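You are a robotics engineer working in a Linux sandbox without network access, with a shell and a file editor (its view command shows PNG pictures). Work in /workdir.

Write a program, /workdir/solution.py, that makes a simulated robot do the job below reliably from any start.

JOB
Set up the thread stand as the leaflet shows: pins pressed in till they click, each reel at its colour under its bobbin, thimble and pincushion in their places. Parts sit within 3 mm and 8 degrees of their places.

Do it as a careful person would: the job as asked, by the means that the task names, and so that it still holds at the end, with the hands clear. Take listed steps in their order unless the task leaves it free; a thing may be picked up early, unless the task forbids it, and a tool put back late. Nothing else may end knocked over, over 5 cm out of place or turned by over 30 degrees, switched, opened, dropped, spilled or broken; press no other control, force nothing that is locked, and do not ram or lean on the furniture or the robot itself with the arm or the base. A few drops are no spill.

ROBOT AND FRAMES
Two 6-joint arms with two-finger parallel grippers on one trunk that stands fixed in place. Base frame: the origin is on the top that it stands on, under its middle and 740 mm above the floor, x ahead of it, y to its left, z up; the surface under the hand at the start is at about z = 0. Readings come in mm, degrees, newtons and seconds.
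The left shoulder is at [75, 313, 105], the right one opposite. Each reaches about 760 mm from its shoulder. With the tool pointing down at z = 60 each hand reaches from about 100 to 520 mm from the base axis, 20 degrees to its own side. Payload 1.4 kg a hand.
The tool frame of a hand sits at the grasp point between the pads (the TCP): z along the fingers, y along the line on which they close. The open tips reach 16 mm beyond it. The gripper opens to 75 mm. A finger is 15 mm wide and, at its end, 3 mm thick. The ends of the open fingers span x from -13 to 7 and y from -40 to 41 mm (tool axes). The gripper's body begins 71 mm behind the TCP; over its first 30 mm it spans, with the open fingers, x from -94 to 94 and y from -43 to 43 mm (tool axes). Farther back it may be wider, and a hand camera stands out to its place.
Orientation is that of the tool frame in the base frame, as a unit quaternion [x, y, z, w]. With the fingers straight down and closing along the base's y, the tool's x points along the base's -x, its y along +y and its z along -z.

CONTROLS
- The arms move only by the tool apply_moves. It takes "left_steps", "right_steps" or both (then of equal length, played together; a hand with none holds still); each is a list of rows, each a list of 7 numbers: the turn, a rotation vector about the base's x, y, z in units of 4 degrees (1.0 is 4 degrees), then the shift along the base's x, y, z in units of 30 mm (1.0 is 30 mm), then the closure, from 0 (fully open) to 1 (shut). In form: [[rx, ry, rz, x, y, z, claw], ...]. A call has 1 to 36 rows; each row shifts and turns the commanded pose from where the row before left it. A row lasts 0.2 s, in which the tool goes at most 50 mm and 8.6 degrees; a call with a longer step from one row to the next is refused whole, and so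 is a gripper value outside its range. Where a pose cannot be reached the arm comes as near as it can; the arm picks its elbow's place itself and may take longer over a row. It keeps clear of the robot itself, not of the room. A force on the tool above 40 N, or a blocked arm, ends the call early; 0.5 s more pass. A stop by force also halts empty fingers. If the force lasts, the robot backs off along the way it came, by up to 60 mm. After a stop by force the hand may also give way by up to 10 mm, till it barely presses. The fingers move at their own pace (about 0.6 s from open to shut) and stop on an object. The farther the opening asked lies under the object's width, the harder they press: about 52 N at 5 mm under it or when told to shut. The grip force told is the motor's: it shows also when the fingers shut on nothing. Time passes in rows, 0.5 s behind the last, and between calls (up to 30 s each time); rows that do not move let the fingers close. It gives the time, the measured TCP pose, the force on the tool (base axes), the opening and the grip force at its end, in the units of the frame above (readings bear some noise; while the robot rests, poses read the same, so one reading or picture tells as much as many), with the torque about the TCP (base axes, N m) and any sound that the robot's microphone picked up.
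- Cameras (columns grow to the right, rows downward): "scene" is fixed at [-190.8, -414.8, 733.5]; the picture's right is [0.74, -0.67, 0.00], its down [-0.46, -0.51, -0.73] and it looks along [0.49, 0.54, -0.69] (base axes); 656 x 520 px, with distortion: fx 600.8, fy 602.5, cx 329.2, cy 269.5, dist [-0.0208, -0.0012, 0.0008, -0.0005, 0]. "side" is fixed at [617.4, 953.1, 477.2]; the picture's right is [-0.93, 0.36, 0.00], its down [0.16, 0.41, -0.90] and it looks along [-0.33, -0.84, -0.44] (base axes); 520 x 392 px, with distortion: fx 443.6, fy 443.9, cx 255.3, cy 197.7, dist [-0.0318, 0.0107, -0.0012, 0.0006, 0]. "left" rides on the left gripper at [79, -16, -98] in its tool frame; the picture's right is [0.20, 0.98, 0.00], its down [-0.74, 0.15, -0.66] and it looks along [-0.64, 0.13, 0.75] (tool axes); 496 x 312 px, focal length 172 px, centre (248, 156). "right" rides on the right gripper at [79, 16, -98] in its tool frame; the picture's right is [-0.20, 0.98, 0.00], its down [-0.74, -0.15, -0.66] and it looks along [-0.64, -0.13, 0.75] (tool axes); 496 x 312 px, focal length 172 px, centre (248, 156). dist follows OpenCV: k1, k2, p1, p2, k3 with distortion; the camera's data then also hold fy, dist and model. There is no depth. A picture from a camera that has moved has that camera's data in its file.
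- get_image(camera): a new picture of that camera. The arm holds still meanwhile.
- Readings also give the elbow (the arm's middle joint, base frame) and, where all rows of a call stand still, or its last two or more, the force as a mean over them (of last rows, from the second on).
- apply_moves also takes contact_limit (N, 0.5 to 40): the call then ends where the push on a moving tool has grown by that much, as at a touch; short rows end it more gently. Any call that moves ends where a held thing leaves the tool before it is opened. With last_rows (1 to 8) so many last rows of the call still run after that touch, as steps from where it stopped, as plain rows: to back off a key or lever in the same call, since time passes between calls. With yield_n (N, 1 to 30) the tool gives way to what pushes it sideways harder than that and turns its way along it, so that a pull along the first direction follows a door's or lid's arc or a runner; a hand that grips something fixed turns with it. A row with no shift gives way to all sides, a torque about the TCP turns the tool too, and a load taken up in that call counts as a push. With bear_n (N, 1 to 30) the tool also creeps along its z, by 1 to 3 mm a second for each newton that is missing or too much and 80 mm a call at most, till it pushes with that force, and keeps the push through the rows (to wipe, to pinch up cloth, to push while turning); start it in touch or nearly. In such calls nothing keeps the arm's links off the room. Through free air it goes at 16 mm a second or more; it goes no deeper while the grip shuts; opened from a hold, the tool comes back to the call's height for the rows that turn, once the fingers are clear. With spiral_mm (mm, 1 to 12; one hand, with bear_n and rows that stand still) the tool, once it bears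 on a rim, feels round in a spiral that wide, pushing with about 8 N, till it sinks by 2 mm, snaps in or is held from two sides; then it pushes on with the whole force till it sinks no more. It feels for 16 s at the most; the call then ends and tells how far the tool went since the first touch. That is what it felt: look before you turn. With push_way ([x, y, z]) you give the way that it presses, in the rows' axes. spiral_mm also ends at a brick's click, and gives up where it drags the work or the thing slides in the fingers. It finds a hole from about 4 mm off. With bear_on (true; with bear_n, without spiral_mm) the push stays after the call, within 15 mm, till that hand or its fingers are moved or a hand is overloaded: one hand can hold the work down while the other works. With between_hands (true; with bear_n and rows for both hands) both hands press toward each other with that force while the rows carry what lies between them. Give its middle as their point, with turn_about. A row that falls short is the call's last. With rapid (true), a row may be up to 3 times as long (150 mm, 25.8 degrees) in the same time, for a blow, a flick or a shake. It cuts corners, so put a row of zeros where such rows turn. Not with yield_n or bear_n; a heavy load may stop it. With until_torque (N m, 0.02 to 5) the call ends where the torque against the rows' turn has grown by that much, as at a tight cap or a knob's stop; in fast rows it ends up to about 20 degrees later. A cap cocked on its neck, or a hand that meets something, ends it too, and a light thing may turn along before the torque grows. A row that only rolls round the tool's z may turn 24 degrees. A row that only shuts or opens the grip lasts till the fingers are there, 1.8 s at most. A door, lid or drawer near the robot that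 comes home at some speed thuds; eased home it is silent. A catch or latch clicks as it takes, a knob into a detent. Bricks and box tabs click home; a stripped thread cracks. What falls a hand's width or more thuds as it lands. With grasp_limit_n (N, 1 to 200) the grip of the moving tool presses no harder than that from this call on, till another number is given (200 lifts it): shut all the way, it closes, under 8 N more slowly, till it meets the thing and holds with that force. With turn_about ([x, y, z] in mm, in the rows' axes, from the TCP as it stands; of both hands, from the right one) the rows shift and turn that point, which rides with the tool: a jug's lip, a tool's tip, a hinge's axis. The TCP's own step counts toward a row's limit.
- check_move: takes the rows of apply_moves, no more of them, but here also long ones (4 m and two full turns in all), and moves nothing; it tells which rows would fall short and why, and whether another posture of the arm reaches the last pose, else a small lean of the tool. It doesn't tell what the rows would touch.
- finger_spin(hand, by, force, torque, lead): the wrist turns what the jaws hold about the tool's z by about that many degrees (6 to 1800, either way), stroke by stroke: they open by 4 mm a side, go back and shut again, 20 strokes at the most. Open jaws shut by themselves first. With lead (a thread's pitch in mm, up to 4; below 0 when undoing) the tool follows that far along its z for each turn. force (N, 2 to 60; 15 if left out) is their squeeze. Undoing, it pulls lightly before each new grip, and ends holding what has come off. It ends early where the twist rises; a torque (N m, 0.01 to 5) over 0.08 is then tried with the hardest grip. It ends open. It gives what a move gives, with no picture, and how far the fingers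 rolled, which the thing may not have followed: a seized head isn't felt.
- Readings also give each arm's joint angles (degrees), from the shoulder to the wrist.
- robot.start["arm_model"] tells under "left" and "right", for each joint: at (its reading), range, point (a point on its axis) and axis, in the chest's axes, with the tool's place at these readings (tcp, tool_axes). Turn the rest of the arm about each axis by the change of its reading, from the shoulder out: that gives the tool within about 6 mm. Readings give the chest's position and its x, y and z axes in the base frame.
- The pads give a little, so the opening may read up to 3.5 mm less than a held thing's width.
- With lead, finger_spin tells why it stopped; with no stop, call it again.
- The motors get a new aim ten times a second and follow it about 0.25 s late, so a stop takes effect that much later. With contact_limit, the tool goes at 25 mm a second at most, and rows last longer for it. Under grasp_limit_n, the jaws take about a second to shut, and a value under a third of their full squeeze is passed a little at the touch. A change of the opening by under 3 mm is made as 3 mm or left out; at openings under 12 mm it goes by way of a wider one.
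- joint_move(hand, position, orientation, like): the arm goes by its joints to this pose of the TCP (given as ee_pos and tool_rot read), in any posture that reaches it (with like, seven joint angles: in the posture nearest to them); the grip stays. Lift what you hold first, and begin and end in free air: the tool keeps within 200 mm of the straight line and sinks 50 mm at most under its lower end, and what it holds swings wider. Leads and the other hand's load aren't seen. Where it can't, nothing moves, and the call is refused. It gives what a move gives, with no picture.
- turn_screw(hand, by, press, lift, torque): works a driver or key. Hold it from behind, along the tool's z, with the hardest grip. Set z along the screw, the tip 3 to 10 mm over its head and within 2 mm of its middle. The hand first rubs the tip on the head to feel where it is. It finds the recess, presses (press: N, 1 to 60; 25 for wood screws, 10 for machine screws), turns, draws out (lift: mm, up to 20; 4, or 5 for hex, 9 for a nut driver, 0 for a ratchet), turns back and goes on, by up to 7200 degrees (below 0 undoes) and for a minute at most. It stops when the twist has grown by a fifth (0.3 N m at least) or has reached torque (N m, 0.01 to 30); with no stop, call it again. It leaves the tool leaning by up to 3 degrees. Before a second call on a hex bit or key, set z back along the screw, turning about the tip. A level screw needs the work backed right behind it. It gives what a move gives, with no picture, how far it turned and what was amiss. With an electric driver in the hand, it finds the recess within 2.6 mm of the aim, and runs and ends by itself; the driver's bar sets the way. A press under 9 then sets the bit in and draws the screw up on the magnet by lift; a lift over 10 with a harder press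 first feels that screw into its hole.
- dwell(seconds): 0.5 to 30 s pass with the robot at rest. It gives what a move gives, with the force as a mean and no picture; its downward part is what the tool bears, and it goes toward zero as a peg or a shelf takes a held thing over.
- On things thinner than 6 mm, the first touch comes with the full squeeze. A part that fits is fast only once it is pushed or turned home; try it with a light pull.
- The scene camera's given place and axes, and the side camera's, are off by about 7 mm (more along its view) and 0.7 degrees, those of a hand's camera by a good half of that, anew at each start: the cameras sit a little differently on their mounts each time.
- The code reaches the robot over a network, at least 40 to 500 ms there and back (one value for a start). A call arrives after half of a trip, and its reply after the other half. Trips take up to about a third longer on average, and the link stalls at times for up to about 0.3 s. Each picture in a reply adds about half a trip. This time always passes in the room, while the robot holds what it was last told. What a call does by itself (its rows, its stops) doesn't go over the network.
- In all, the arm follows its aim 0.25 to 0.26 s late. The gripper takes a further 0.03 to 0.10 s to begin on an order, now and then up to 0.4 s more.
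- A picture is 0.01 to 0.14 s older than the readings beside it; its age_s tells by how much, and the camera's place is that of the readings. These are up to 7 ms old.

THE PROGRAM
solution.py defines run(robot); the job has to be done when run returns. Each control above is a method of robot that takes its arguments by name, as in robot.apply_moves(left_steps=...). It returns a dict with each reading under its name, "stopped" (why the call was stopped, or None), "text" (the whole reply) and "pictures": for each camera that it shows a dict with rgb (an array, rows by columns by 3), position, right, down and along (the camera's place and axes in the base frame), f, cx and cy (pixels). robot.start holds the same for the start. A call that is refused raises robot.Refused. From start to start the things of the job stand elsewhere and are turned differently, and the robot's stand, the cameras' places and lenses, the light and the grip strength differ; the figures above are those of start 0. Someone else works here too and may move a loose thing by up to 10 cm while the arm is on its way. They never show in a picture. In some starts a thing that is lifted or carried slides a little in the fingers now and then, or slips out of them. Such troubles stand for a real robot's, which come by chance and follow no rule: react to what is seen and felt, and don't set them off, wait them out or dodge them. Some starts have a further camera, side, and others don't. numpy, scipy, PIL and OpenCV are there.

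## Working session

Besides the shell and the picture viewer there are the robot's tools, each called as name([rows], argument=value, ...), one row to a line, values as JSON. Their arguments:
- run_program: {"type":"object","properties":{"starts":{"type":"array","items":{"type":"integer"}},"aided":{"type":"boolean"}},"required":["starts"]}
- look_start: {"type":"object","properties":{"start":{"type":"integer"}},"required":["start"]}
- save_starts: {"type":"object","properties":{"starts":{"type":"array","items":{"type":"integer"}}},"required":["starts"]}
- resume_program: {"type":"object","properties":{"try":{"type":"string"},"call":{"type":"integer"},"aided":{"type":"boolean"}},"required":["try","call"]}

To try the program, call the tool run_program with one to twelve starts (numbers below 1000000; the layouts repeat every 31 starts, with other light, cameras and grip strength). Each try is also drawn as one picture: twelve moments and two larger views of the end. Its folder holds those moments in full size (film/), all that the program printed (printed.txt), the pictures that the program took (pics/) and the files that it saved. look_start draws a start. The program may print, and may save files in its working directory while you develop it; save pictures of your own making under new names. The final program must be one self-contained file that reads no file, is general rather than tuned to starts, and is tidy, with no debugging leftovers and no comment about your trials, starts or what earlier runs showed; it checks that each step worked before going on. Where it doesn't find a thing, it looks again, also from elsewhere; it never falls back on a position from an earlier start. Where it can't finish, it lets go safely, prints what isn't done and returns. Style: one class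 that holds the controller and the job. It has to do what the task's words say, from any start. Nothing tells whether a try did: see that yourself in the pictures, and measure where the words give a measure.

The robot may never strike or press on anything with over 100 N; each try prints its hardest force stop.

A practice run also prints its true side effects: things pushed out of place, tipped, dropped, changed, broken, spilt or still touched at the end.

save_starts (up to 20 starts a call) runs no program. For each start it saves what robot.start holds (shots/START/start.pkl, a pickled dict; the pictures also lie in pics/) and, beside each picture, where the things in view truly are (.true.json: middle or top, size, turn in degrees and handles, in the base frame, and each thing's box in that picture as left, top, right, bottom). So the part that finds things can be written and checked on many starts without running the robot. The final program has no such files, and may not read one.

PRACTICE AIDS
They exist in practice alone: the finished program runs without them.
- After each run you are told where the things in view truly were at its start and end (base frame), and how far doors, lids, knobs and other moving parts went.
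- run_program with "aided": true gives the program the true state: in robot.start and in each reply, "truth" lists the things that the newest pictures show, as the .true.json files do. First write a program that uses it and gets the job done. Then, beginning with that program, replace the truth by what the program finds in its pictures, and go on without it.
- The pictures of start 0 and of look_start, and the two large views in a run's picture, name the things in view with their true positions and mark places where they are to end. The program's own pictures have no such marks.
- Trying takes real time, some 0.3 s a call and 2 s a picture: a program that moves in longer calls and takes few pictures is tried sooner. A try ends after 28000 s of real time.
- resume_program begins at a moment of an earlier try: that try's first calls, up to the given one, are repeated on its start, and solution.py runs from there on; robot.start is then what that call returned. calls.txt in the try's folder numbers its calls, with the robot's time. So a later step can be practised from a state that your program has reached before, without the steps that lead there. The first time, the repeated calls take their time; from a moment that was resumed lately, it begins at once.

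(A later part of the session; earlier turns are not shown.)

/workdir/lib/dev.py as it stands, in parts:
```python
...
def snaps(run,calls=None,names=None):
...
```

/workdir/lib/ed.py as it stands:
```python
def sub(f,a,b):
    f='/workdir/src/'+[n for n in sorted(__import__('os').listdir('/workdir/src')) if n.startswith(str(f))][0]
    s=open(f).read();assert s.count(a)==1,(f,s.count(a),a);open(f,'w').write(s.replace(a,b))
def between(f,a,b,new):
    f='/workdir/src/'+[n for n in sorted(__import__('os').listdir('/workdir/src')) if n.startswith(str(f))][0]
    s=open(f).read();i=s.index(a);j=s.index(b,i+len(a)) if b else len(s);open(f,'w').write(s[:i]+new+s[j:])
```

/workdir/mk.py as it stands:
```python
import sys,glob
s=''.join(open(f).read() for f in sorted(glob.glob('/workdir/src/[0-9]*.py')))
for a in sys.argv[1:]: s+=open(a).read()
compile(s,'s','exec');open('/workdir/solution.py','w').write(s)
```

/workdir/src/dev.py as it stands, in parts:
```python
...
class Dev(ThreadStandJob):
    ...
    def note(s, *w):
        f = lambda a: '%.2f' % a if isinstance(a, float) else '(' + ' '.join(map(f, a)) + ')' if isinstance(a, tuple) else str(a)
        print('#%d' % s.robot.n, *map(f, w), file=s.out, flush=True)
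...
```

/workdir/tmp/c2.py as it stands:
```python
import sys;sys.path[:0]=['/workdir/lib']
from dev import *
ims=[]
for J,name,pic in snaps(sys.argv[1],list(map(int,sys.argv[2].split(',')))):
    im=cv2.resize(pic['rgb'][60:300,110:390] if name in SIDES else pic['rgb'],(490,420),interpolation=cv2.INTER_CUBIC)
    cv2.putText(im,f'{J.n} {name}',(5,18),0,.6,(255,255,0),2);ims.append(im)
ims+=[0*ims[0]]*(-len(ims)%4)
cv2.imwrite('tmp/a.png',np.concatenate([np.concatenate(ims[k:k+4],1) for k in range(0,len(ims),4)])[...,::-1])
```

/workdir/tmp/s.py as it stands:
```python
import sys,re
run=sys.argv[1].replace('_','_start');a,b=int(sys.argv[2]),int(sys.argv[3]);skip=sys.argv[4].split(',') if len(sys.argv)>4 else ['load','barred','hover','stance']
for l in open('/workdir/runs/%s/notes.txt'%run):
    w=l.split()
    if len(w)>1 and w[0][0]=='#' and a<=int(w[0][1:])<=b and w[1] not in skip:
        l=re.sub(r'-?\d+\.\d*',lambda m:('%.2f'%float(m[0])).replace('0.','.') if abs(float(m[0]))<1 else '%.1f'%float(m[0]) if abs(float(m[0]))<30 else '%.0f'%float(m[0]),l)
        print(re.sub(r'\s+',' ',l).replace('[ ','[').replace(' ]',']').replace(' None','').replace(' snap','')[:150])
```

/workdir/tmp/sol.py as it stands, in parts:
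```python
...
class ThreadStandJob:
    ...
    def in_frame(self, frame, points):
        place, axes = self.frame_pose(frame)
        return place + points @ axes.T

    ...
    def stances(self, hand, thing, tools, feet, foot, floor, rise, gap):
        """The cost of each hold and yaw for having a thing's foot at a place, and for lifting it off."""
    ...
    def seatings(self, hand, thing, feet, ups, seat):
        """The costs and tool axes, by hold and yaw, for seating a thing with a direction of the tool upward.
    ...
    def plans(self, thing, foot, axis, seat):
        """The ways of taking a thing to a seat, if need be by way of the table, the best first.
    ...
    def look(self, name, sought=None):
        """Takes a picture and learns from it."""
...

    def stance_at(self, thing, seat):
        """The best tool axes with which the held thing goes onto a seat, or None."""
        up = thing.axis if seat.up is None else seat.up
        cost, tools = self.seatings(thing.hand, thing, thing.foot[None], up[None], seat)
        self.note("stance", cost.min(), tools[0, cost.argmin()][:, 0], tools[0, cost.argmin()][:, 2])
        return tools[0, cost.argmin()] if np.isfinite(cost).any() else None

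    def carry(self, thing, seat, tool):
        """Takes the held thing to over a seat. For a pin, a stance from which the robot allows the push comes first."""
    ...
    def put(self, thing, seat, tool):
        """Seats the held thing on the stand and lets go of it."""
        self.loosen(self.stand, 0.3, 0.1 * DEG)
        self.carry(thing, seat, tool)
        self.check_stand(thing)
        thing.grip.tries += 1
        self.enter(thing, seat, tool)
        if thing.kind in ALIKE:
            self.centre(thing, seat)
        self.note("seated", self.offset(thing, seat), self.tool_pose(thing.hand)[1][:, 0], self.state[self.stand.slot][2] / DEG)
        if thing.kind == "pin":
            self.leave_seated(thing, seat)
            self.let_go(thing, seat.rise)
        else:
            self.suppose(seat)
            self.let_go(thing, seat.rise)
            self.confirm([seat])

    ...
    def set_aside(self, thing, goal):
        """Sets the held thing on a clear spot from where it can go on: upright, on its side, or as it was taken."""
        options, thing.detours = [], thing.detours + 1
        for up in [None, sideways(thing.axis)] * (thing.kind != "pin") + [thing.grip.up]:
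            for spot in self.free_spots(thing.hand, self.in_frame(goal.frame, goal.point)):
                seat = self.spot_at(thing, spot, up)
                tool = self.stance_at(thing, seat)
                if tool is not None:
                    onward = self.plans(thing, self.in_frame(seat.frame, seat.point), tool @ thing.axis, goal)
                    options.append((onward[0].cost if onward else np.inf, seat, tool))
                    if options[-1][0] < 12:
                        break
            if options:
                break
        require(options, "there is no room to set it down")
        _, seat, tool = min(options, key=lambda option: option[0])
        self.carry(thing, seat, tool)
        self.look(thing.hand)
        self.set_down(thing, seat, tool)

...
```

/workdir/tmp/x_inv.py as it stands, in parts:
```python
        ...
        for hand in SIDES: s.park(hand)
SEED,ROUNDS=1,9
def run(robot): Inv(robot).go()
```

```bash
cd /workdir && python tmp/s.py 051_312 0 3000 ways,take,confirm,dab,down,shut | grep -v "track .* 0 \[" | cut -c1-170
```

```text
#708 track the pincushion [277 170 22.5] 4 7.2 [275 171 16.8] [-.00 -.01 -1.0] 
#712 plan the pincushion 28.8 left [-.08 -.64 -.77] [.00 .00 1.0] 57 [275 171 37] [.00 .00 -1.0] 
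#720 load [-1.1 .23 1.0 .79 .36 .43] .93 
#720 stance inf [.77 -.09 -.63] [.63 -.03 .77] 
#720 stance inf [.77 -.09 -.63] [.63 -.03 .77] 
#720 stance inf [.77 -.09 -.63] [.63 -.03 .77] 
#720 stance inf [.77 -.09 -.63] [.63 -.03 .77] 
#720 stance inf [.77 -.09 -.63] [.63 -.03 .77] 
#720 stance inf [.77 -.09 -.63] [.63 -.03 .77] 
#720 stance inf [.77 -.09 -.63] [.63 -.03 .77] 
#720 stance inf [.77 -.09 -.63] [.63 -.03 .77] 
#720 stance inf [.77 -.09 -.63] [.63 -.03 .77] 
#720 stance inf [.77 -.09 -.63] [.63 -.03 .77] 
#720 stance inf [.77 -.09 -.63] [.63 -.03 .77] 
#720 stance .00 [-.61 .16 -.77] [.75 -.20 -.63] 
#720 stance .00 [-.63 .00 -.77] [.77 .00 -.63] 
#720 stance .00 [-.61 -.16 -.77] [.75 .20 -.63] 
#720 stance .01 [-.58 .24 -.77] [.72 -.30 -.63] 
#720 stance .08 [-.63 .00 -.77] [.77 .00 -.63] 
#720 stance .01 [-.58 -.24 -.77] [.72 .30 -.63] 
#720 stance .00 [-.63 .00 -.77] [.77 .00 -.63] 
#720 stance .11 [-.55 .32 -.77] [.67 -.39 -.63] 
#720 stance .01 [-.63 -.08 -.77] [.77 .10 -.63] 
#720 stance .30 [-.55 -.32 -.77] [.67 .39 -.63] 
#724 load [-.38 -.12 .49 .33 .29 .09] .97 
#733 placed the pincushion 0 
#737 plan the pincushion 31 left [-.30 -.17 -.94] [.00 .00 1.0] 57 [255 373 21.0] [.87 .50 .00] 
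#749 load [-.49 -.12 -.96 -.23 .30 .64] .93 
#749 stance inf [-.32 -.02 -.95] [.95 -.02 -.32] 
#749 stance inf [-.32 -.02 -.95] [.95 -.02 -.32] 
#749 stance inf [-.32 -.02 -.95] [.95 -.02 -.32] 
#749 stance inf [-.32 -.02 -.95] [.95 -.02 -.32] 
#749 stance inf [-.32 -.02 -.95] [.95 -.02 -.32] 
#749 stance inf [-.32 -.02 -.95] [.95 -.02 -.32] 
#749 stance inf [-.32 -.02 -.95] [.95 -.02 -.32] 
#749 stance inf [-.32 -.02 -.95] [.95 -.02 -.32] 
#749 stance inf [-.32 -.02 -.95] [.95 -.02 -.32] 
#749 stance inf [-.32 -.02 -.95] [.95 -.02 -.32] 
#749 stance inf [-.32 -.02 -.95] [.95 -.02 -.32] 
#749 stance .18 [-.75 -.58 .32] [-.25 -.19 -.95] 
#749 stance .16 [-.67 -.67 .32] [-.23 -.23 -.95] 
#749 stance .18 [-.75 .58 .32] [-.25 .19 -.95] 
#749 stance .00 [-.92 .25 .32] [-.31 .08 -.95] 
#749 stance .00 [-.95 .00 .32] [-.32 .00 -.95] 
#749 stance .11 [-.92 .25 .32] [-.31 .08 -.95] 
#749 stance .42 [-.25 -.92 .32] [-.08 -.31 -.95] 
#749 stance .47 [-.47 -.82 .32] [-.16 -.28 -.95] 
#749 stance .44 [-.12 -.94 .32] [-.04 -.32 -.95] 
#749 stance .00 [-.88 -.36 .32] [-.29 -.12 -.95] 
#752 load [-.50 -.09 -.94 -.20 .33 .59] .93 
#762 placed the pincushion 0 
#765 plan the pincushion 39 left [-.32 -.12 -.94] [.00 .00 1.0] 57 [255 371 21.0] [.93 .36 .00] 
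#773 load [-.10 .06 -.53 .09 .61 .29] .97 
#773 stance inf [-.32 -.01 -.95] [.95 -.01 -.32] 
#773 stance inf [-.32 -.01 -.95] [.95 -.01 -.32] 
#773 stance inf [-.32 -.01 -.95] [.95 -.01 -.32] 
#773 stance inf [-.32 -.01 -.95] [.95 -.01 -.32] 
#773 stance inf [-.32 -.01 -.95] [.95 -.01 -.32] 
#773 stance inf [-.32 -.01 -.95] [.95 -.01 -.32] 
#773 stance inf [-.32 -.01 -.95] [.95 -.01 -.32] 
#773 stance inf [-.32 -.01 -.95] [.95 -.01 -.32] 
#773 stance inf [-.32 -.01 -.95] [.95 -.01 -.32] 
#773 stance inf [-.32 -.01 -.95] [.95 -.01 -.32] 
#773 stance inf [-.32 -.01 -.95] [.95 -.01 -.32] 
#773 stance .18 [-.75 -.58 .32] [-.25 -.19 -.95] 
#773 stance .15 [-.67 -.67 .32] [-.22 -.22 -.95] 
#773 stance .18 [-.75 .58 .32] [-.25 .19 -.95] 
#773 stance .00 [-.92 .25 .32] [-.30 .08 -.95] 
#773 stance .00 [-.95 .00 .32] [-.32 .00 -.95] 
#773 stance .11 [-.47 -.82 .32] [-.16 -.27 -.95] 
#773 stance .42 [-.25 -.92 .32] [-.08 -.30 -.95] 
#773 stance .47 [-.47 -.82 .32] [-.16 -.27 -.95] 
#773 stance .43 [-.12 -.94 .32] [-.04 -.31 -.95] 
#773 stance .18 [-.82 .47 .32] [-.27 .16 -.95] 
#775 TROUBLE RuntimeError('it left the fingers') stopped in row 15 (left hand): the held thing left the tool; the commanded pose is now the measured o
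#789 track the pincushion [221 377 14.8] 4 6.8 [222 378 18.9] [.01 .00 1.0] 
#793 plan the pincushion 6.0 left [.12 .12 -.98] [.00 .00 1.0] 57 [222 378 .00] [.00 .00 1.0] 
#801 load [1.4 -.48 -.66 -1.3 -1.9 .10] .73 
#801 stance 8.6 [-.70 .70 -.12] [.07 -.10 -.99] 
#805 load [.40 .01 -.82 -.56 -.14 -.05] .81 
#807 load [.41 .07 -.87 -.59 -.06 -.06] .86 
#807 hover [.00 .00 .00] [.29 -.29 14.4] [.07 -.23 57] 0 
#809 seated [-.37 -.65 .03] [-.70 .70 -.17] 355 
#812 placed the pincushion 0 
#822 load [.01 -.04 .33 -.45 -.33 .07] .75 
#825 DROP the pincushion [383 219 83] [-.87 .10 .49] 
#827 TROUBLE RuntimeError('dropped') 
#842 track the pincushion [299 227 18.6] 4 3.7 [298 225 16.4] [.00 -.01 -1.0] 
#846 plan the pincushion 28.2 left [-.32 -.56 -.77] [.00 .00 1.0] 57 [298 225 37] [.00 .00 -1.0] 
#852 TROUBLE RuntimeError('the fingers missed it') 
#865 track the pincushion [298 228 19.6] 4 6.1 [297 227 18.1] [.17 .03 -.98] 
#869 plan the pincushion 29.0 left [.74 -.20 -.64] [.00 .00 1.0] 57 [297 227 37] [.00 .00 -1.0] 
#888 load [-.35 .08 .34 -.27 -1.3 .18] .34 
#888 stance inf [.64 .00 .77] [-.77 .00 .64] 
#888 stance inf [.64 .00 .77] [-.77 .00 .64] 
#888 stance inf [.64 .00 .77] [-.77 .00 .64] 
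#888 stance inf [.64 .00 .77] [-.77 .00 .64] 
#888 stance inf [.64 .00 .77] [-.77 .00 .64] 
#888 stance inf [.64 .00 .77] [-.77 .00 .64] 
#888 stance inf [.64 .00 .77] [-.77 .00 .64] 
#888 stance inf [.64 .00 .77] [-.77 .00 .64] 
#888 stance inf [.64 .00 .77] [-.77 .00 .64] 
#888 stance inf [.64 .00 .77] [-.77 .00 .64] 
#888 stance inf [.64 .00 .77] [-.77 .00 .64] 
#888 stance .66 [-.38 -.66 .64] [-.32 -.56 -.77] 
#888 stance .65 [-.20 .74 .64] [-.17 .62 -.77] 
#888 stance .65 [-.38 .66 .64] [-.32 .56 -.77] 
#888 stance .41 [-.54 -.54 .64] [-.45 -.45 -.77] 
#888 stance .36 [-.38 -.66 .64] [-.32 -.56 -.77] 
#888 stance .57 [-.54 .54 .64] [-.45 .45 -.77] 
#888 stance .89 [-.10 -.76 .64] [-.08 -.64 -.77] 
#888 stance 1.1 [-.20 -.74 .64] [-.17 -.62 -.77] 
#888 stance .97 [.10 -.76 .64] [.08 -.64 -.77] 
#888 stance .33 [-.61 .47 .64] [-.51 .39 -.77] 
#893 load [-.44 -.02 .42 .93 -2.3 -.89] .38 
#901 placed the pincushion 0 
#904 plan the pincushion 20.6 left [.05 .42 -.91] [-.18 -1.5 1.0] 51 [430 294 21.0] [-.12 -.99 .00] 
#915 load [.49 .45 .99 .21 1.0 -.64] .36 
#915 stance 12.5 [-.16 .39 -.91] [.35 -.84 -.42] 
#919 load [.91 -.15 -1.1 .66 .20 -.86] .32 
#923 load [.58 -.56 -.49 .45 -.52 -.29] .34 
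#923 hover [.00 .00 .00] [-.49 -2.1 17.4] [.25 .28 57] 0 
#927 slid [17.7 .00 20.7] [-.91 .00 -.42] [24.6 -1.3 18.1] [-.90 .00 -.44] .37 .61 
#927 load [.78 -.39 -1.6 .27 -.14 .08] .61 
#928 load [.39 .44 -.47 .20 .30 -.09] .62 
#936 load [.25 .60 .33 -.13 .69 .52] .46 
#939 load [.25 .63 .42 -.06 .57 -.08] .50 
#942 load [.46 -.31 .08 .02 .72 .33] .42 
#945 load [.42 .32 .36 -.41 .79 .29] .39 
#948 load [.10 .96 .58 .11 .53 -.42] .53 
#951 load [-.03 .96 .69 .04 .46 -.81] .49 
#954 load [.09 .68 .64 -.20 .47 -.21] .50 
#957 load [.23 .77 .44 -.05 .69 .11] .52 
#960 load [.15 .47 .64 -.17 .62 .32] .45 
#987 TROUBLE RuntimeError('the camera does not see past it') 
#987 stance 4.3 [.10 .39 -.92] [-.24 -.88 -.40] 
#987 stance inf [-.40 -.00 -.92] [.92 -.00 -.40] 
#987 stance inf [-.40 -.00 -.92] [.92 -.00 -.40] 
#987 stance inf [-.40 -.00 -.92] [.92 -.00 -.40] 
#987 stance inf [-.40 -.00 -.92] [.92 -.00 -.40] 
#987 stance inf [-.40 -.00 -.92] [.92 -.00 -.40] 
#987 stance inf [-.40 -.00 -.92] [.92 -.00 -.40] 
#987 stance inf [-.40 -.00 -.92] [.92 -.00 -.40] 
#987 stance inf [-.40 -.00 -.92] [.92 -.00 -.40] 
#987 stance inf [-.40 -.00 -.92] [.92 -.00 -.40] 
#987 stance inf [-.40 -.00 -.92] [.92 -.00 -.40] 
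#987 stance .31 [-.56 -.73 .40] [-.24 -.32 -.92] 
#987 stance .28 [-.46 -.79 .40] [-.20 -.35 -.92] 
#987 stance .31 [-.56 .73 .40] [-.24 .32 -.92] 
#987 stance .11 [-.85 -.35 .40] [-.37 -.15 -.92] 
#987 stance .08 [-.73 .56 .40] [-.32 .24 -.92] 
#987 stance .21 [-.79 .46 .40] [-.35 .20 -.92] 
#987 stance .72 [.12 .91 .40] [.05 .40 -.92] 
#987 stance .59 [-.35 -.85 .40] [-.15 -.37 -.92] 
#987 stance .50 [-.00 -.92 .40] [-.00 -.40 -.92] 
#987 stance .06 [-.56 -.73 .40] [-.24 -.32 -.92] 
#991 load [.08 .39 .82 -.23 .83 .49] .40 
#1000 placed the pincushion 0 
#1012 track the pincushion [427 280 19.5] 4 4.0 [425 282 14.4] [-.00 .01 -1.0] 
#1012 track the pincushion [425 280 23.4] 4 3.9 [426 283 13.1] [-.01 .00 -1.0] 
#1016 plan the pincushion 28.5 left [-.08 -.64 -.77] [.00 .00 1.0] 57 [425 282 37] [.00 .00 -1.0] 
#1027 load [.20 -1.1 .71 -.57 -.16 -.15] .59 
#1027 stance inf [.76 .05 -.65] [.65 .02 .76] 
#1027 stance inf [.76 .05 -.65] [.65 .02 .76] 
#1027 stance inf [.76 .05 -.65] [.65 .02 .76] 
#1027 stance inf [.76 .05 -.65] [.65 .02 .76] 
#1027 stance inf [.76 .05 -.65] [.65 .02 .76] 
#1027 stance inf [.76 .05 -.65] [.65 .02 .76] 
#1027 stance inf [.76 .05 -.65] [.65 .02 .76] 
#1027 stance inf [.76 .05 -.65] [.65 .02 .76] 
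#1027 stance inf [.76 .05 -.65] [.65 .02 .76] 
#1027 stance inf [.76 .05 -.65] [.65 .02 .76] 
#1027 stance inf [.76 .05 -.65] [.65 .02 .76] 
#1027 stance .00 [-.63 .17 -.76] [.73 -.20 -.65] 
#1027 stance .00 [-.65 .00 -.76] [.76 .00 -.65] 
#1027 stance .00 [-.63 -.17 -.76] [.73 .20 -.65] 
#1027 stance .00 [-.63 .17 -.76] [.73 -.20 -.65] 
#1027 stance .01 [-.56 -.33 -.76] [.66 .38 -.65] 
#1027 stance .00 [-.65 -.08 -.76] [.75 .10 -.65] 
#1027 stance .00 [-.65 .00 -.76] [.76 .00 -.65] 
#1027 stance .06 [-.56 .33 -.76] [.66 -.38 -.65] 
#1027 stance .01 [-.65 -.08 -.76] [.75 .10 -.65] 
#1027 stance .07 [-.25 .60 -.76] [.29 -.70 -.65] 
#1032 load [.10 -1.1 .89 -.28 .31 -.17] .67 
#1041 placed the pincushion 1 
#1048 plan the pincushion 19.8 right [-.17 .39 -.91] [.59 -1.4 1.0] 51 [130 -76 21.0] [.40 -.92 .00] 
#1060 load [.25 .05 .46 .05 1.4 -.01] .39 
#1060 stance 6.5 [-.16 -.39 -.91] [.35 .84 -.42] 
#1064 load [.40 -.42 -.32 -.01 .02 .52] .32 
#1065 load [.15 .01 .40 .03 .85 -.28] .25 
#1101 load [.10 -.29 .36 -.01 .80 .44] .25 
#1104 load [.12 -.13 .61 .04 1.4 .16] .33 
#1107 load [.15 -.28 .33 -.23 1.7 .66] .34 
#1110 load [.36 .25 .45 .04 1.7 -.53] .44 
#1113 load [.20 .10 .41 -.05 1.6 .18] .41 
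#1115 TROUBLE RuntimeError('it left the fingers') stopped in row 17 (right hand): the held thing left the tool; the commanded pose is now the measured
#1124 TROUBLE RuntimeError('the camera does not see past it')thud 
#1135 track the pincushion [218 -238 14.9] 4 6.3 [218 -238 18.8] [.01 -.00 1.0] 
#1139 plan the pincushion 6.2 right [.26 .00 -.97] [.00 .00 1.0] 57 [218 -238 .00] [.00 .00 1.0] 
#1150 load [-.07 -.46 -.78 .29 -.17 -.09] .72 
#1150 stance 7.1 [-.37 -.89 -.26] [.10 .24 -.97] 
#1154 load [.72 -.08 -.70 .31 -1.3 -.07] .59 
#1159 load [.35 .05 -1.1 .40 .11 -.18] .57 
#1159 hover [.00 .00 .00] [-.04 -.63 13.9] [.06 2.0 57] 0 
#1166 load [1.0 .04 -.91 .22 -1.3 -.05] .68 
#1166 hover [-.40 -.80 .00] [.24 -.40 14.7] [-.91 -2.1 57] 0 
#1175 load [.81 -.14 -.87 .07 -.87 -.04] .58 
#1175 hover [-.40 -.80 .00] [.21 -.59 15.0] [.43 .43 57] 0 
#1180 load [.59 -.06 -.91 .59 -.43 -.15] .60 
#1180 hover [-1.2 -.40 .00] [-1.1 -.91 14.1] [-.53 .85 57] 0 
#1190 load [.74 .17 -.73 .43 -.95 -.17] .62 
#1190 hover [-.80 -.40 .00] [.19 1.4 18.0] [-.25 -1.4 57] 0 
#1200 load [.36 -.21 -1.1 .37 .28 -.26] .65 
#1200 hover [-1.2 -.40 .00] [-1.2 -.78 14.0] [.44 1.8 57] 0 
#1202 seated [.25 2.2 3.9] [-.37 -.89 -.28] 355 
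#1205 placed the pincushion 0 
#1224 load [-.07 .06 .51 -.41 .06 -.04] .82 
#1227 DROP the pincushion [384 241 82] [-.83 .22 .52] 
#1229 TROUBLE RuntimeError('dropped')thud 
#1244 track the pincushion [407 246 14.5] 4 6.9 [408 245 18.3] [-.00 -.00 1.0] 
#1247 plan the pincushion 6.0 left [.17 -.02 -.98] [.00 .00 1.0] 57 [408 245 .00] [.00 .00 1.0] 
#1256 load [-.66 -.77 1.3 -.22 -.36 .21] .72 
#1256 stance 6.1 [-.70 .70 -.17] [.12 -.13 -.98] 
#1259 load [-.27 -.13 1.2 -.01 -.36 -.03] .75 
#1265 load [-.35 -.22 .52 -.20 .17 .02] .77 
#1265 hover [.00 .00 .00] [-.54 .52 14.9] [.12 -.39 57] 0 
#1267 seated [.40 -.46 .97] [-.69 .70 -.18] 355 
#1270 placed the pincushion 0 
#1282 load [-.68 -.11 .30 -.34 -.04 -.05] .73 
#1285 DROP the pincushion [251 -100 84] [-.90 .02 .43] 
#1287 TROUBLE RuntimeError('dropped')thud 
#1304 track the pincushion [163 -49 22.7] 4 3.7 [163 -45 13.0] [.00 .01 -1.0] 
#1304 track the pincushion [91 323 96] 2 1.00 [113 319 103] [-.87 .48 .06] 
#1308 plan the pincushion 28.3 right [-.62 .17 -.77] [.00 .00 1.0] 57 [163 -45 37] [.00 .00 -1.0] 
#1320 load [2.3 1.1 -2.4 .09 .13 .34] .59 
#1320 stance inf [.77 -.03 -.64] [.64 -.01 .77] 
#1320 stance inf [.77 -.03 -.64] [.64 -.01 .77] 
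#1320 stance inf [.77 -.03 -.64] [.64 -.01 .77] 
#1320 stance inf [.77 -.03 -.64] [.64 -.01 .77] 
#1320 stance inf [.77 -.03 -.64] [.64 -.01 .77] 
#1320 stance inf [.77 -.03 -.64] [.64 -.01 .77] 
#1320 stance inf [.77 -.03 -.64] [.64 -.01 .77] 
#1320 stance inf [.77 -.03 -.64] [.64 -.01 .77] 
#1320 stance inf [.77 -.03 -.64] [.64 -.01 .77] 
#1320 stance inf [.77 -.03 -.64] [.64 -.01 .77] 
#1320 stance inf [.77 -.03 -.64] [.64 -.01 .77] 
#1320 stance .07 [-.45 -.45 -.77] [.54 .54 -.64] 
#1320 stance 1.2 [.08 -.64 -.77] [-.10 .76 -.64] 
#1320 stance .09 [-.51 -.39 -.77] [.61 .47 -.64] 
#1320 stance 1.6 [.39 -.51 -.77] [-.47 .61 -.64] 
#1320 stance 1.1 [-.17 -.62 -.77] [.20 .74 -.64] 
#1320 stance .01 [-.62 -.17 -.77] [.74 .20 -.64] 
#1320 stance .45 [-.64 -.08 -.77] [.76 .10 -.64] 
#1320 stance .01 [-.64 -.08 -.77] [.76 .10 -.64] 
#1320 stance 1.8 [.25 -.59 -.77] [-.29 .71 -.64] 
#1320 stance 1.4 [-.32 -.56 -.77] [.38 .66 -.64] 
#1324 load [2.1 1.4 -2.2 .04 -.17 .31] .58 
#1334 placed the pincushion 1 
#1337 plan the pincushion 24.3 right [-.17 -.29 -.94] [.76 1.3 1.0] 51 [232 -245 21.0] [.51 .86 .00] 
#1338 TROUBLE RuntimeError('it is not where it was seen')thud 
#1349 track the pincushion [231 -250 16.1] 4 6.6 [230 -249 18.8] [-.00 .01 1.0] 
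#1353 plan the pincushion 6.2 right [.26 -.03 -.97] [.00 .00 1.0] 57 [230 -249 .00] [.00 .00 1.0] 
#1365 load [-.44 -.35 .81 .49 -.29 -.12] .69 
#1365 stance 8.7 [-.37 -.89 -.26] [.09 .24 -.97] 
#1369 load [.87 -.06 .44 .42 -1.3 -.08] .63 
#1377 load [.50 -.01 .28 .40 -.52 -.07] .71 
#1377 hover [.00 .00 .00] [.69 -2.1 16.2] [.04 .95 57] 0 
#1387 load [.61 .06 .20 .59 -.47 -.11] .60 
#1387 hover [.00 .40 .00] [.05 .24 13.4] [.46 .23 57] 0 
#1389 seated [.45 1.3 -.87] [-.37 -.89 -.25] 355 
#1392 placed the pincushion 0 
#1407 load [.05 -.14 .37 -.49 -.32 .09] .76 
#1410 DROP the pincushion [350 224 74] [.14 .82 .55] 
#1412 TROUBLE RuntimeError('dropped')thud 
#1426 track the pincushion [394 328 18.6] 4 6.6 [396 325 20.1] [-.36 -.93 -.07] 
#1429 plan the pincushion 20.9 left [.15 .39 -.91] [-.54 -1.4 1.0] 51 [402 342 21.0] [-.36 -.93 .00] 
#1438 load [.09 .07 -.04 .10 .62 -.58] .85 
#1438 stance 7.5 [-.09 .38 -.92] [.26 -.88 -.39] 
#1442 load [.42 .01 -.19 .18 .64 -.05] .86 
#1450 load [.81 -.25 -1.0 .13 -.28 .13] .76 
#1450 hover [.00 .00 .00] [3.3 .55 19.9] [-.81 3.4 57] 0 
#1461 load [.41 -.01 -.19 .13 .64 -.06] .88 
#1461 hover [-.80 1.2 .00] [.93 -.99 21.2] [.43 -1.9 57] 0 
#1463 seated [.19 .17 3.3] [-.09 .37 -.93] 355 
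#1466 placed the pincushion 0 
#1482 load [.05 .08 .16 -.43 .31 .09] .79 
< truncated lines 287-324 >
... -.95] [.95 -.01 -.32] 
#1538 stance inf [-.32 -.00 -.95] [.95 -.01 -.32] 
#1538 stance inf [-.32 -.00 -.95] [.95 -.01 -.32] 
#1538 stance inf [-.32 -.00 -.95] [.95 -.01 -.32] 
#1538 stance .19 [-.75 -.58 .32] [-.25 -.20 -.95] 
#1538 stance .18 [-.67 -.67 .32] [-.23 -.23 -.95] 
#1538 stance .18 [-.75 .58 .32] [-.25 .20 -.95] 
#1538 stance .00 [-.91 .25 .32] [-.31 .08 -.95] 
#1538 stance .00 [-.95 .00 .32] [-.32 .00 -.95] 
#1538 stance .11 [-.91 .25 .32] [-.31 .08 -.95] 
#1538 stance .42 [-.25 -.91 .32] [-.08 -.31 -.95] 
#1538 stance .48 [-.47 -.82 .32] [-.16 -.28 -.95] 
#1538 stance .45 [-.12 -.94 .32] [-.04 -.32 -.95] 
#1538 stance .17 [-.82 .47 .32] [-.28 .16 -.95] 
#1541 load [.35 -.10 -.52 .14 .50 .28] .94 
#1551 placed the pincushion 0 
#1553 plan the pincushion 33 left [-.29 .17 -.94] [1.3 -.76 1.0] 51 [256 371 21.0] [.86 -.51 .00] 
#1562 load [.13 .04 -.37 .02 .77 -.12] .91 
#1562 stance inf [-.30 .00 -.95] [.95 .00 -.30] 
#1562 stance inf [-.30 .00 -.95] [.95 .00 -.30] 
#1562 stance inf [-.30 .00 -.95] [.95 .00 -.30] 
#1562 stance inf [-.30 .00 -.95] [.95 .00 -.30] 
#1562 stance inf [-.30 .00 -.95] [.95 .00 -.30] 
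#1562 stance inf [-.30 .00 -.95] [.95 .00 -.30] 
#1562 stance inf [-.30 .00 -.95] [.95 .00 -.30] 
#1562 stance inf [-.30 .00 -.95] [.95 .00 -.30] 
#1562 stance inf [-.30 .00 -.95] [.95 .00 -.30] 
#1562 stance inf [-.30 .00 -.95] [.95 .00 -.30] 
#1562 stance inf [-.30 .00 -.95] [.95 .00 -.30] 
#1562 stance .22 [-.67 -.67 .30] [-.21 -.21 -.95] 
#1562 stance .17 [-.58 .76 .30] [-.18 .24 -.95] 
#1562 stance .19 [-.37 -.88 .30] [-.11 -.28 -.95] 
#1562 stance .02 [-.95 .12 .30] [-.30 .04 -.95] 
#1562 stance .00 [-.95 .00 .30] [-.30 .00 -.95] 
#1562 stance .11 [-.37 -.88 .30] [-.11 -.28 -.95] 
#1562 stance .39 [-.25 -.92 .30] [-.08 -.29 -.95] 
#1562 stance .51 [-.48 -.83 .30] [-.15 -.26 -.95] 
#1562 stance .44 [-.00 -.95 .30] [-.00 -.30 -.95] 
#1562 stance .18 [-.25 -.92 .30] [-.08 -.29 -.95] 
#1566 load [.13 .04 -.37 -.00 .76 -.07] .92 
#1576 placed the pincushion 0 
#1578 plan the pincushion 33 left [-.09 -.33 -.94] [.38 1.4 1.0] 51 [255 372 21.0] [.26 .97 .00] 
#1587 load [.07 -.11 -.26 -.09 .45 .17] .84 
#1587 stance inf [-.32 -.00 -.95] [.95 -.01 -.32] 
#1587 stance inf [-.32 -.00 -.95] [.95 -.01 -.32] 
#1587 stance inf [-.32 -.00 -.95] [.95 -.01 -.32] 
#1587 stance inf [-.32 -.00 -.95] [.95 -.01 -.32] 
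#1587 stance inf [-.32 -.00 -.95] [.95 -.01 -.32] 
#1587 stance inf [-.32 -.00 -.95] [.95 -.01 -.32] 
#1587 stance inf [-.32 -.00 -.95] [.95 -.01 -.32] 
#1587 stance inf [-.32 -.00 -.95] [.95 -.01 -.32] 
#1587 stance inf [-.32 -.00 -.95] [.95 -.01 -.32] 
#1587 stance inf [-.32 -.00 -.95] [.95 -.01 -.32] 
#1587 stance inf [-.32 -.00 -.95] [.95 -.01 -.32] 
#1587 stance .23 [-.67 -.67 .32] [-.23 -.23 -.95] 
#1587 stance .18 [-.58 .75 .32] [-.19 .25 -.95] 
#1587 stance .22 [-.36 -.88 .32] [-.12 -.29 -.95] 
#1587 stance .03 [-.95 .00 .32] [-.32 .00 -.95] 
#1587 stance .00 [-.95 .00 .32] [-.32 .00 -.95] 
#1587 stance .14 [-.88 .36 .32] [-.29 .12 -.95] 
#1587 stance .40 [-.25 -.92 .32] [-.08 -.31 -.95] 
#1587 stance .54 [-.36 -.88 .32] [-.12 -.29 -.95] 
#1587 stance .45 [-.00 -.95 .32] [-.00 -.32 -.95] 
#1587 stance .58 [-.12 .94 .32] [-.04 .32 -.95] 
#1591 load [.11 -.16 -.29 -.08 .44 .25] .82 
#1601 placed the pincushion 0 
#1603 plan the pincushion 27.0 left [-.07 .57 -.82] [.18 -1.5 1.0] 51 [255 372 21.0] [.12 -.99 .00] 
#1613 load [.70 -.10 -1.4 .04 -.06 -.13] .83 
#1613 stance inf [-.57 .00 -.82] [.82 .00 -.57] 
#1613 stance 2.8 [-.55 .15 -.82] [.79 -.21 -.57] 
#1617 load [.73 .01 -1.5 .17 -.06 -.11] .88 
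#1627 placed the pincushion 0 
#1631 plan the pincushion 6.1 left [.09 .00 -1.0] [.00 .00 1.0] 57 [357 221 .00] [.00 .00 1.0] 
#1642 load [-.63 .06 1.3 -.59 -.81 -.09] .73 
#1642 stance 5.8 [-.71 .71 -.07] [.04 -.06 -1.0] 
#1645 load [-.57 -.12 .98 -.72 -.35 .03] .76 
#1649 load [-.71 -.32 .94 -.88 -.01 .13] .78 
#1649 hover [.00 .00 .00] [.14 -.07 12.8] [.14 -.31 57] 0 
#1651 seated [.66 -.40 -.21] [-.70 .70 -.10] 355 
#1654 placed the pincushion 0 
#1665 load [-.29 .28 .75 -.22 .15 -.05] .79 
#1668 TROUBLE RuntimeError('it left the fingers') stopped in row 11 (left hand): the held thing left the tool; the commanded pose is now the measured 
#1683 track the pincushion [433 132 19.4] 4 6.7 [435 134 19.5] [-.53 .85 .07] 
#1686 plan the pincushion 32 left [.30 -.49 -.82] [.00 .00 1.0] 57 [445 118 21.0] [-.53 .85 .00] 
#1697 load [-.35 .18 .53 .00 -.00 -.27] .68 
#1697 stance inf [-.58 .00 .82] [-.82 -.01 -.58] 
#1697 stance inf [-.58 .00 .82] [-.82 -.01 -.58] 
#1697 stance inf [-.58 .00 .82] [-.82 -.01 -.58] 
#1697 stance inf [-.58 .00 .82] [-.82 -.01 -.58] 
#1697 stance inf [-.58 .00 .82] [-.82 -.01 -.58] 
#1697 stance inf [-.58 .00 .82] [-.82 -.01 -.58] 
#1697 stance inf [-.58 .00 .82] [-.82 -.01 -.58] 
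#1697 stance inf [-.58 .00 .82] [-.82 -.01 -.58] 
#1697 stance inf [-.58 .00 .82] [-.82 -.01 -.58] 
#1697 stance inf [-.58 .00 .82] [-.82 -.01 -.58] 
#1697 stance inf [-.58 .00 .82] [-.82 -.01 -.58] 
#1697 stance .00 [-.79 .21 -.58] [.56 -.15 -.82] 
#1697 stance .00 [-.82 .00 -.58] [.58 .00 -.82] 
#1697 stance .00 [-.79 -.21 -.58] [.56 .15 -.82] 
#1697 stance .07 [-.81 .11 -.58] [.57 -.08 -.82] 
#1697 stance .12 [-.79 -.21 -.58] [.56 .15 -.82] 
#1697 stance .01 [-.75 -.31 -.58] [.53 .22 -.82] 
#1697 stance .00 [-.82 .00 -.58] [.58 .00 -.82] 
#1697 stance .00 [-.75 .31 -.58] [.53 -.22 -.82] 
#1697 stance .00 [-.81 -.11 -.58] [.57 .08 -.82] 
#1697 stance .16 [-.65 -.50 -.58] [.46 .35 -.82] 
#1700 load [-.07 -.07 -.18 .07 .10 -.18] .70 
#1710 placed the pincushion 0 
#1713 plan the pincushion 34 left [.74 -.20 -.64] [.00 .00 1.0] 57 [359 221 21.0] [-.97 .25 .00] 
#1729 load [-.62 .09 .97 -.06 -.34 -.02] .91 
#1729 stance inf [-.76 .00 .66] [-.66 -.00 -.76] 
#1729 stance inf [-.76 .00 .66] [-.66 -.00 -.76] 
#1729 stance inf [-.76 .00 .66] [-.66 -.00 -.76] 
#1729 stance inf [-.76 .00 .66] [-.66 -.00 -.76] 
#1729 stance inf [-.76 .00 .66] [-.66 -.00 -.76] 
#1729 stance inf [-.76 .00 .66] [-.66 -.00 -.76] 
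#1729 stance inf [-.76 .00 .66] [-.66 -.00 -.76] 
#1729 stance inf [-.76 .00 .66] [-.66 -.00 -.76] 
#1729 stance inf [-.76 .00 .66] [-.66 -.00 -.76] 
#1729 stance inf [-.76 .00 .66] [-.66 -.00 -.76] 
#1729 stance inf [-.76 .00 .66] [-.66 -.00 -.76] 
#1729 stance 1.3 [-.40 .52 -.76] [.46 -.60 -.66] 
#1729 stance .00 [-.66 .00 -.76] [.76 .00 -.66] 
#1729 stance .00 [-.63 -.17 -.76] [.73 .20 -.66] 
#1729 stance .61 [-.65 .09 -.76] [.75 -.10 -.66] 
#1729 stance .32 [-.63 -.17 -.76] [.73 .20 -.66] 
#1729 stance .01 [-.61 -.25 -.76] [.70 .29 -.66] 
#1729 stance .00 [-.66 .00 -.76] [.76 .00 -.66] 
#1729 stance .00 [-.61 .25 -.76] [.70 -.29 -.66] 
#1729 stance .01 [-.65 -.09 -.76] [.75 .10 -.66] 
#1729 stance .44 [-.52 -.40 -.76] [.60 .46 -.66] 
#1732 load [-.61 .03 .99 -.21 -.32 -.08] .88 
#1741 placed the pincushion 0 
#1744 plan the pincushion 37 left [.42 .00 -.91] [.00 .00 1.0] 57 [430 296 21.0] [-1.0 -.01 .00] 
#1756 load [-.33 -.08 .42 -.31 .21 -.43] .72 
#1756 stance inf [-.44 .01 .90] [-.90 -.02 -.44] 
#1756 stance inf [-.44 .01 .90] [-.90 -.02 -.44] 
#1756 stance inf [-.44 .01 .90] [-.90 -.02 -.44] 
#1756 stance inf [-.44 .01 .90] [-.90 -.02 -.44] 
#1756 stance inf [-.44 .01 .90] [-.90 -.02 -.44] 
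#1756 stance inf [-.44 .01 .90] [-.90 -.02 -.44] 
#1756 stance inf [-.44 .01 .90] [-.90 -.02 -.44] 
#1756 stance inf [-.44 .01 .90] [-.90 -.02 -.44] 
#1756 stance inf [-.44 .01 .90] [-.90 -.02 -.44] 
#1756 stance inf [-.44 .01 .90] [-.90 -.02 -.44] 
#1756 stance inf [-.44 .01 .90] [-.90 -.02 -.44] 
#1756 stance .56 [-.45 .78 -.44] [.22 -.38 -.90] 
#1756 stance .00 [-.90 .00 -.44] [.44 .00 -.90] 
#1756 stance .00 [-.87 -.23 -.44] [.42 .11 -.90] 
#1756 stance .02 [-.87 .23 -.44] [.42 -.11 -.90] 
#1756 stance .07 [-.87 -.23 -.44] [.42 .11 -.90] 
#1756 stance .00 [-.83 -.34 -.44] [.41 .17 -.90] 
#1756 stance .45 [-.64 .64 -.44] [.31 -.31 -.90] 
#1756 stance .00 [-.83 .34 -.44] [.41 -.17 -.90] 
#1756 stance .00 [-.89 -.12 -.44] [.44 .06 -.90] 
#1756 stance .09 [-.71 -.55 -.44] [.35 .27 -.90] 
#1759 load [-.50 .13 .79 -.13 -.02 -.40] .85 
#1769 placed the pincushion 0 
#1772 plan the pincushion 21.2 left [.21 -.36 -.91] [-.76 1.3 1.0] 51 [356 223 21.0] [-.51 .86 .00] 
#1785 load [.53 -.25 -.19 -.08 .14 .18] .80 
#1785 stance 9.8 [-.11 .40 -.91] [.23 -.88 -.42] 
#1789 load [.62 -.29 -.28 -.01 .23 .17] .81 
#1793 load [.23 -.05 .19 .05 .44 .04] .81 
#1793 hover [.00 .00 .00] [2.7 -1.3 19.6] [.58 -.05 57] 0 
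#1799 load [.29 -.05 .14 .09 .50 -.08] .75 
#1799 hover [.00 .40 .00] [1.6 3.1 9.9] [1.1 -.89 57] 0 
#1801 load [.55 -.33 -.62 -.10 -.56 .30] .75 
#1801 hover [.00 .40 .00] [1.6 1.1 16.8] [-2.4 2.9 57] 0 
#1811 load [.18 -.06 .22 .00 .38 .03] .83 
#1811 hover [-.40 .40 .00] [.22 -1.9 18.4] [1.9 -1.1 57] 0 
#1816 load [.11 -.03 .34 .03 .38 .02] .81 
#1816 hover [-.80 .80 .00] [.31 3.5 10.3] [1.2 -.73 57] 0 
#1819 load [.48 -.27 -.51 -.11 -.60 .21] .81 
#1819 hover [-.80 .80 .00] [.27 1.1 17.3] [-1.2 3.1 57] 0 
#1826 load [.55 -.19 -.20 -.01 .12 .08] .79 
#1826 hover [-.80 .80 .00] [-6.2 1.1 12.1] [1.3 -2.1 57] 0 
#1831 load [.21 -.05 .20 .01 .42 .04] .81 
#1831 hover [-.80 .80 .00] [1.7 2.3 12.9] [-.07 -1.3 57] 0 
#1834 load [.50 -.29 -.54 -.08 -.55 .24] .78 
#1834 hover [-.80 .80 .00] [-1.4 .55 13.7] [-1.1 2.7 57] 0 
#1836 seated [-1.7 1.5 .61] [-.13 .43 -.89] 355 
#1839 placed the pincushion 0 
#1850 load [-.04 -.05 .02 -.52 -.18 .00] .85 
#1853 DROP the pincushion [368 223 105] [-.41 .72 .56] 
#1855 TROUBLE RuntimeError('dropped')thudthud 
#1869 track the pincushion [281 294 21.3] 3 3.5 [281 287 21.1] [-.17 -.96 -.22] 
#1872 plan the pincushion 31 left [.10 .56 -.82] [.00 .00 1.0] 57 [284 304 28.7] [-.17 -.96 -.22] 
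#1883 load [-.11 -.72 -.34 -.06 1.4 .73] .23 
#1883 stance inf [-.38 .00 -.93] [.93 .00 -.38] 
#1883 stance inf [-.38 .00 -.93] [.93 .00 -.38] 
#1883 stance inf [-.38 .00 -.93] [.93 .00 -.38] 
#1883 stance inf [-.38 .00 -.93] [.93 .00 -.38] 
#1883 stance inf [-.38 .00 -.93] [.93 .00 -.38] 
#1883 stance inf [-.38 .00 -.93] [.93 .00 -.38] 
#1883 stance inf [-.38 .00 -.93] [.93 .00 -.38] 
#1883 stance inf [-.38 .00 -.93] [.93 .00 -.38] 
#1883 stance inf [-.38 .00 -.93] [.93 .00 -.38] 
#1883 stance inf [-.38 .00 -.93] [.93 .00 -.38] 
#1883 stance inf [-.38 .00 -.93] [.93 .00 -.38] 
#1883 stance .26 [-.65 -.65 .38] [-.27 -.27 -.93] 
#1883 stance .26 [-.46 .80 .38] [-.19 .33 -.93] 
#1883 stance .25 [-.65 .65 .38] [-.27 .27 -.93] 
#1883 stance .07 [-.89 -.24 .38] [-.36 -.10 -.93] 
#1883 stance .04 [-.86 -.35 .38] [-.35 -.14 -.93] 
#1883 stance .17 [-.86 .35 .38] [-.35 .14 -.93] 
#1883 stance .46 [-.24 -.89 .38] [-.10 -.36 -.93] 
#1883 stance .61 [-.35 -.86 .38] [-.14 -.35 -.93] 
#1883 stance .50 [-.00 -.93 .38] [-.00 -.38 -.93] 
#1883 stance .01 [-.92 -.12 .38] [-.37 -.05 -.93] 
#1887 load [-.59 -.19 -.40 -.57 1.1 1.2] .23 
#1896 placed the pincushion 0 
#1900 plan the pincushion 33 left [-.25 -.59 -.77] [.00 .00 1.0] 57 [405 173 21.0] [.39 .92 .00] 
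#1912 load [-.85 -.05 .60 .39 -.39 .49] .28 
#1912 stance inf [-.64 .00 .77] [-.77 .00 -.64] 
#1912 stance inf [-.64 .00 .77] [-.77 .00 -.64] 
#1912 stance inf [-.64 .00 .77] [-.77 .00 -.64] 
#1912 stance inf [-.64 .00 .77] [-.77 .00 -.64] 
#1912 stance inf [-.64 .00 .77] [-.77 .00 -.64] 
#1912 stance inf [-.64 .00 .77] [-.77 .00 -.64] 
#1912 stance inf [-.64 .00 .77] [-.77 .00 -.64] 
#1912 stance inf [-.64 .00 .77] [-.77 .00 -.64] 
#1912 stance inf [-.64 .00 .77] [-.77 .00 -.64] 
#1912 stance inf [-.64 .00 .77] [-.77 .00 -.64] 
#1912 stance inf [-.64 .00 .77] [-.77 .00 -.64] 
#1912 stance .00 [-.74 .20 -.64] [.62 -.17 -.77] 
#1912 stance .00 [-.77 .00 -.64] [.64 .00 -.77] 
#1912 stance .00 [-.74 -.20 -.64] [.62 .17 -.77] 
#1912 stance .09 [-.76 .10 -.64] [.64 -.08 -.77] 
#1912 stance .17 [-.74 -.20 -.64] [.62 .17 -.77] 
#1912 stance .01 [-.71 -.29 -.64] [.59 .25 -.77] 
#1912 stance .00 [-.77 .00 -.64] [.64 .00 -.77] 
#1912 stance .00 [-.71 .29 -.64] [.59 -.25 -.77] 
#1912 stance .00 [-.76 -.10 -.64] [.64 .08 -.77] 
#1912 stance .27 [-.61 -.47 -.64] [.51 .39 -.77] 
#1916 load [-.16 -.37 -.25 .56 .17 .22] .30 
#1925 placed the pincushion 0 
#1928 plan the pincushion 35 left [.76 -.08 -.64] [.00 .00 1.0] 57 [429 292 21.0] [-.99 .11 .00] 
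#1942 load [-.38 -.49 -.08 .03 -.31 -.15] .36 
#1942 stance inf [-.76 .00 .64] [-.64 .00 -.76] 
#1942 stance inf [-.76 .00 .64] [-.64 .00 -.76] 
#1942 stance inf [-.76 .00 .64] [-.64 .00 -.76] 
#1942 stance inf [-.76 .00 .64] [-.64 .00 -.76] 
#1942 stance inf [-.76 .00 .64] [-.64 .00 -.76] 
#1942 stance inf [-.76 .00 .64] [-.64 .00 -.76] 
#1942 stance inf [-.76 .00 .64] [-.64 .00 -.76] 
#1942 stance inf [-.76 .00 .64] [-.64 .00 -.76] 
#1942 stance inf [-.76 .00 .64] [-.64 .00 -.76] 
#1942 stance inf [-.76 .00 .64] [-.64 .00 -.76] 
#1942 stance inf [-.76 .00 .64] [-.64 .00 -.76] 
#1942 stance .00 [-.62 .17 -.76] [.74 -.20 -.64] 
#1942 stance .00 [-.64 .00 -.76] [.76 .00 -.64] 
#1942 stance .00 [-.62 -.17 -.76] [.74 .20 -.64] 
#1942 stance .36 [-.64 .08 -.76] [.76 -.10 -.64] 
#1942 stance .33 [-.62 -.17 -.76] [.74 .20 -.64] 
#1942 stance .01 [-.60 -.25 -.76] [.71 .29 -.64] 
#1942 stance 1.2 [-.46 .46 -.76] [.54 -.54 -.64] 
#1942 stance .00 [-.60 .25 -.76] [.71 -.29 -.64] 
#1942 stance .01 [-.64 -.08 -.76] [.76 .10 -.64] 
#1942 stance .45 [-.51 -.39 -.76] [.61 .47 -.64] 
#1945 load [-.61 -.33 .61 -.34 -.12 -.47] .42 
#1954 placed the pincushion 0 
#1957 plan the pincushion 23.8 left [.35 -.36 -.87] [-1.1 1.1 1.0] 51 [432 296 21.0] [-.70 .71 .00] 
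#1972 load [-.08 .01 .27 -.27 -.19 .54] .27 
#1972 stance 12.0 [-.13 .48 -.87] [.22 -.84 -.50] 
#1976 load [.59 .01 -.35 -.23 .10 .20] .35 
#1984 load [.96 -.06 -.85 -.23 .23 .30] .39 
#1984 hover [.00 .00 .00] [-.32 .11 13.8] [-.23 -.49 57] 0 
#1993 slid [17.4 .00 22.0] [-.87 .00 -.50] [23.1 -.35 20.7] [-.84 -.00 -.54] .33 .56 
#1993 load [.69 -.13 -1.5 .10 -.39 .13] .56 
#1993 hover [.00 .00 .00] [-1.4 4.7 8.6] [-1.2 1.9 57] 0 
#1998 load [.40 .01 -.80 -.22 -1.6 .29] .44 
#1998 hover [.00 .00 .00] [1.1 3.9 10.3] [-.05 -1.0 57] 0 
#2002 load [.19 .16 -.59 -.01 -1.4 .08] .44 
#2002 hover [.00 .00 .00] [-.58 -1.2 13.1] [.28 .03 57] 0 
#2004 seated [2.1 -1.2 2.5] [-.14 .51 -.85] 355 
#2007 placed the pincushion 1 
#2030 slid [3.9 .00 35] [-.19 .00 -.98] [5.7 1.2 29.1] [-.33 -.04 -.94] .29 .73 
#2030 load [-.82 .06 .78 -1.1 2.9 .34] .73 
#2033 DROP the pincushion [375 261 77] [-.76 -.50 .41] 
#2035 TROUBLE RuntimeError('dropped')thudthud 
#2050 track the pincushion [288 180 15.8] 3 5.3 [288 178 18.7] [.01 .01 1.0] 
#2054 plan the pincushion 6.7 left [.00 .00 -1.0] [.00 .00 1.0] 57 [288 178 .00] [.00 .00 1.0] 
#2063 load [.12 .22 .43 -.41 -.53 -.03] .80 
#2063 stance 9.3 [-.71 .71 .02] [-.02 .01 -1.0] 
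#2067 load [.81 -.01 1.0 -.58 -.94 -.11] .75 
#2070 load [.79 .32 1.2 -.39 -.99 -.06] .79 
#2070 hover [.00 .00 .00] [-.12 -.00 13.3] [.19 .09 57] 0 
#2072 seated [.32 -.95 .65] [-.71 .71 .03] 355 
#2075 placed the pincushion 0 
#2078 real 1990 cpu 459 MB 357 
```

```bash
cd /workdir && PYTHONPATH=lib python - <<'E'
from ed import *
sub('5_job','''    def stance_at(self, thing, seat):
        """The best tool axes with which the held thing goes onto a seat, or None."""
        up = thing.axis if seat.up is None else seat.up
        cost, tools = self.seatings(thing.hand, thing, thing.foot[None], up[None], seat)
        self.note("stance", cost.min(), tools[0, cost.argmin()][:, 0], tools[0, cost.argmin()][:, 2])
        return tools[0, cost.argmin()] if np.isfinite(cost).any() else None
''','''    def stances_at(self, thing, seat):
        """Costs and tool axes for bringing the held thing onto a seat from each of eight sides, the best first."""
        up = thing.axis if seat.up is None else seat.up
        costs, tools = self.seatings(thing.hand, thing, thing.foot[None], up[None], seat)
        costs, tools = costs.reshape(8, -1), tools.reshape(8, -1, 3, 3)
        return [(costs[k].min(), tools[k, costs[k].argmin()]) for k in costs.min(1).argsort() if costs[k].min() < np.inf]
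''')
sub('5_job','''                tool = self.stance_at(thing, seat)
                if tool is not None:
                    onward = self.plans(thing, self.in_frame(seat.frame, seat.point), tool @ thing.axis, goal)
                    options.append((onward[0].cost if onward else np.inf, seat, tool))
                    if options[-1][0] < 12:
                        break
''','''                for cost, tool in self.stances_at(thing, seat)[:1 if up is None else 5]:
                    onward = self.plans(thing, self.in_frame(seat.frame, seat.point), tool @ thing.axis, goal)
                    options.append((onward[0].cost + cost / 2 if onward else np.inf, seat, tool))
                if len(options) > 20 or any(option[0] < 12 for option in options):
                    break
''')
sub('5_job','''        self.carry(thing, seat, tool)
        self.look(thing.hand)
        self.set_down''','''        self.note("aside", thing.name, [round(option[0]) if option[0] < 999 else -1 for option in options], tool @ thing.axis)
        self.carry(thing, seat, tool)
        self.look(thing.hand)
        self.set_down''')
sub('6_work','''            tool = self.stance_at(thing, seat)
            if tool is None or thing.grip.tries > (thing.kind == "pin"):
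                self.set_aside(thing, seat)
            else:
                self.put(thing, seat, tool)
''','''            stances = self.stances_at(thing, seat)
            if not stances or thing.grip.tries > (thing.kind == "pin"):
                self.set_aside(thing, seat)
            else:
                self.note("stance", stances[0][0], stances[0][1][:, 0], stances[0][1][:, 2])
                self.put(thing, seat, stances[0][1])
''')
E
grep -n "stance_at" src/*.py; sed -i 's/^SEED,ROUNDS=1,9/SEED,ROUNDS=2,7/' tmp/x_inv.py; python mk.py src/dev.py tmp/x_inv.py
python - <<'E'
import sys;sys.path[:0]=['lib']
from dev import *
print([(J.n,name) for J,name,pic in snaps('049_318',range(780,1000))])
E
```

```text
[(784, 'left'), (789, 'left'), (792, 'left'), (795, 'left')]
```

```bash
cd /workdir && python tmp/s.py 049_318 780 900 | cut -c1-150; python tmp/c2.py 049_318 789,792,795
```

```text
#785 dab [.90 .15 3.7] [.10, .40, -1.3] 
#786 down [2.3 .49 1.1] [-1.8, .20, .20] 
#786 seated [2.3 .49 1.1] [-.69 .69 -.20] -.57 
#789 placed the pincushion 0 
#789 confirm the pincushion [-.04 .89 .00] 1.4 
#789 confirm red bobbin [.00 .00 .00] 5.0 
#792 confirm red bobbin [.39 .19 .00] 1.1 
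#792 confirm yellow bobbin [.03 -1.0 .00] 1.2 
#792 confirm green bobbin [-1.0 .48 .00] 1.4 
#792 confirm blue bobbin [-.03 .45 .00] .99 
#792 confirm purple bobbin [.50 1.5 .00] 1.1 
#792 confirm pink bobbin [.81 1.2 .00] 1.3 
#792 confirm the thimble [-.20 .07 .00] 5.0 
#795 confirm the thimble [-1.5 -.12 .00] 1.3 
#795 confirm the pincushion [-1.6 1.2 .00] 1.2 
#798 real 1005 cpu 108 MB 261 
```

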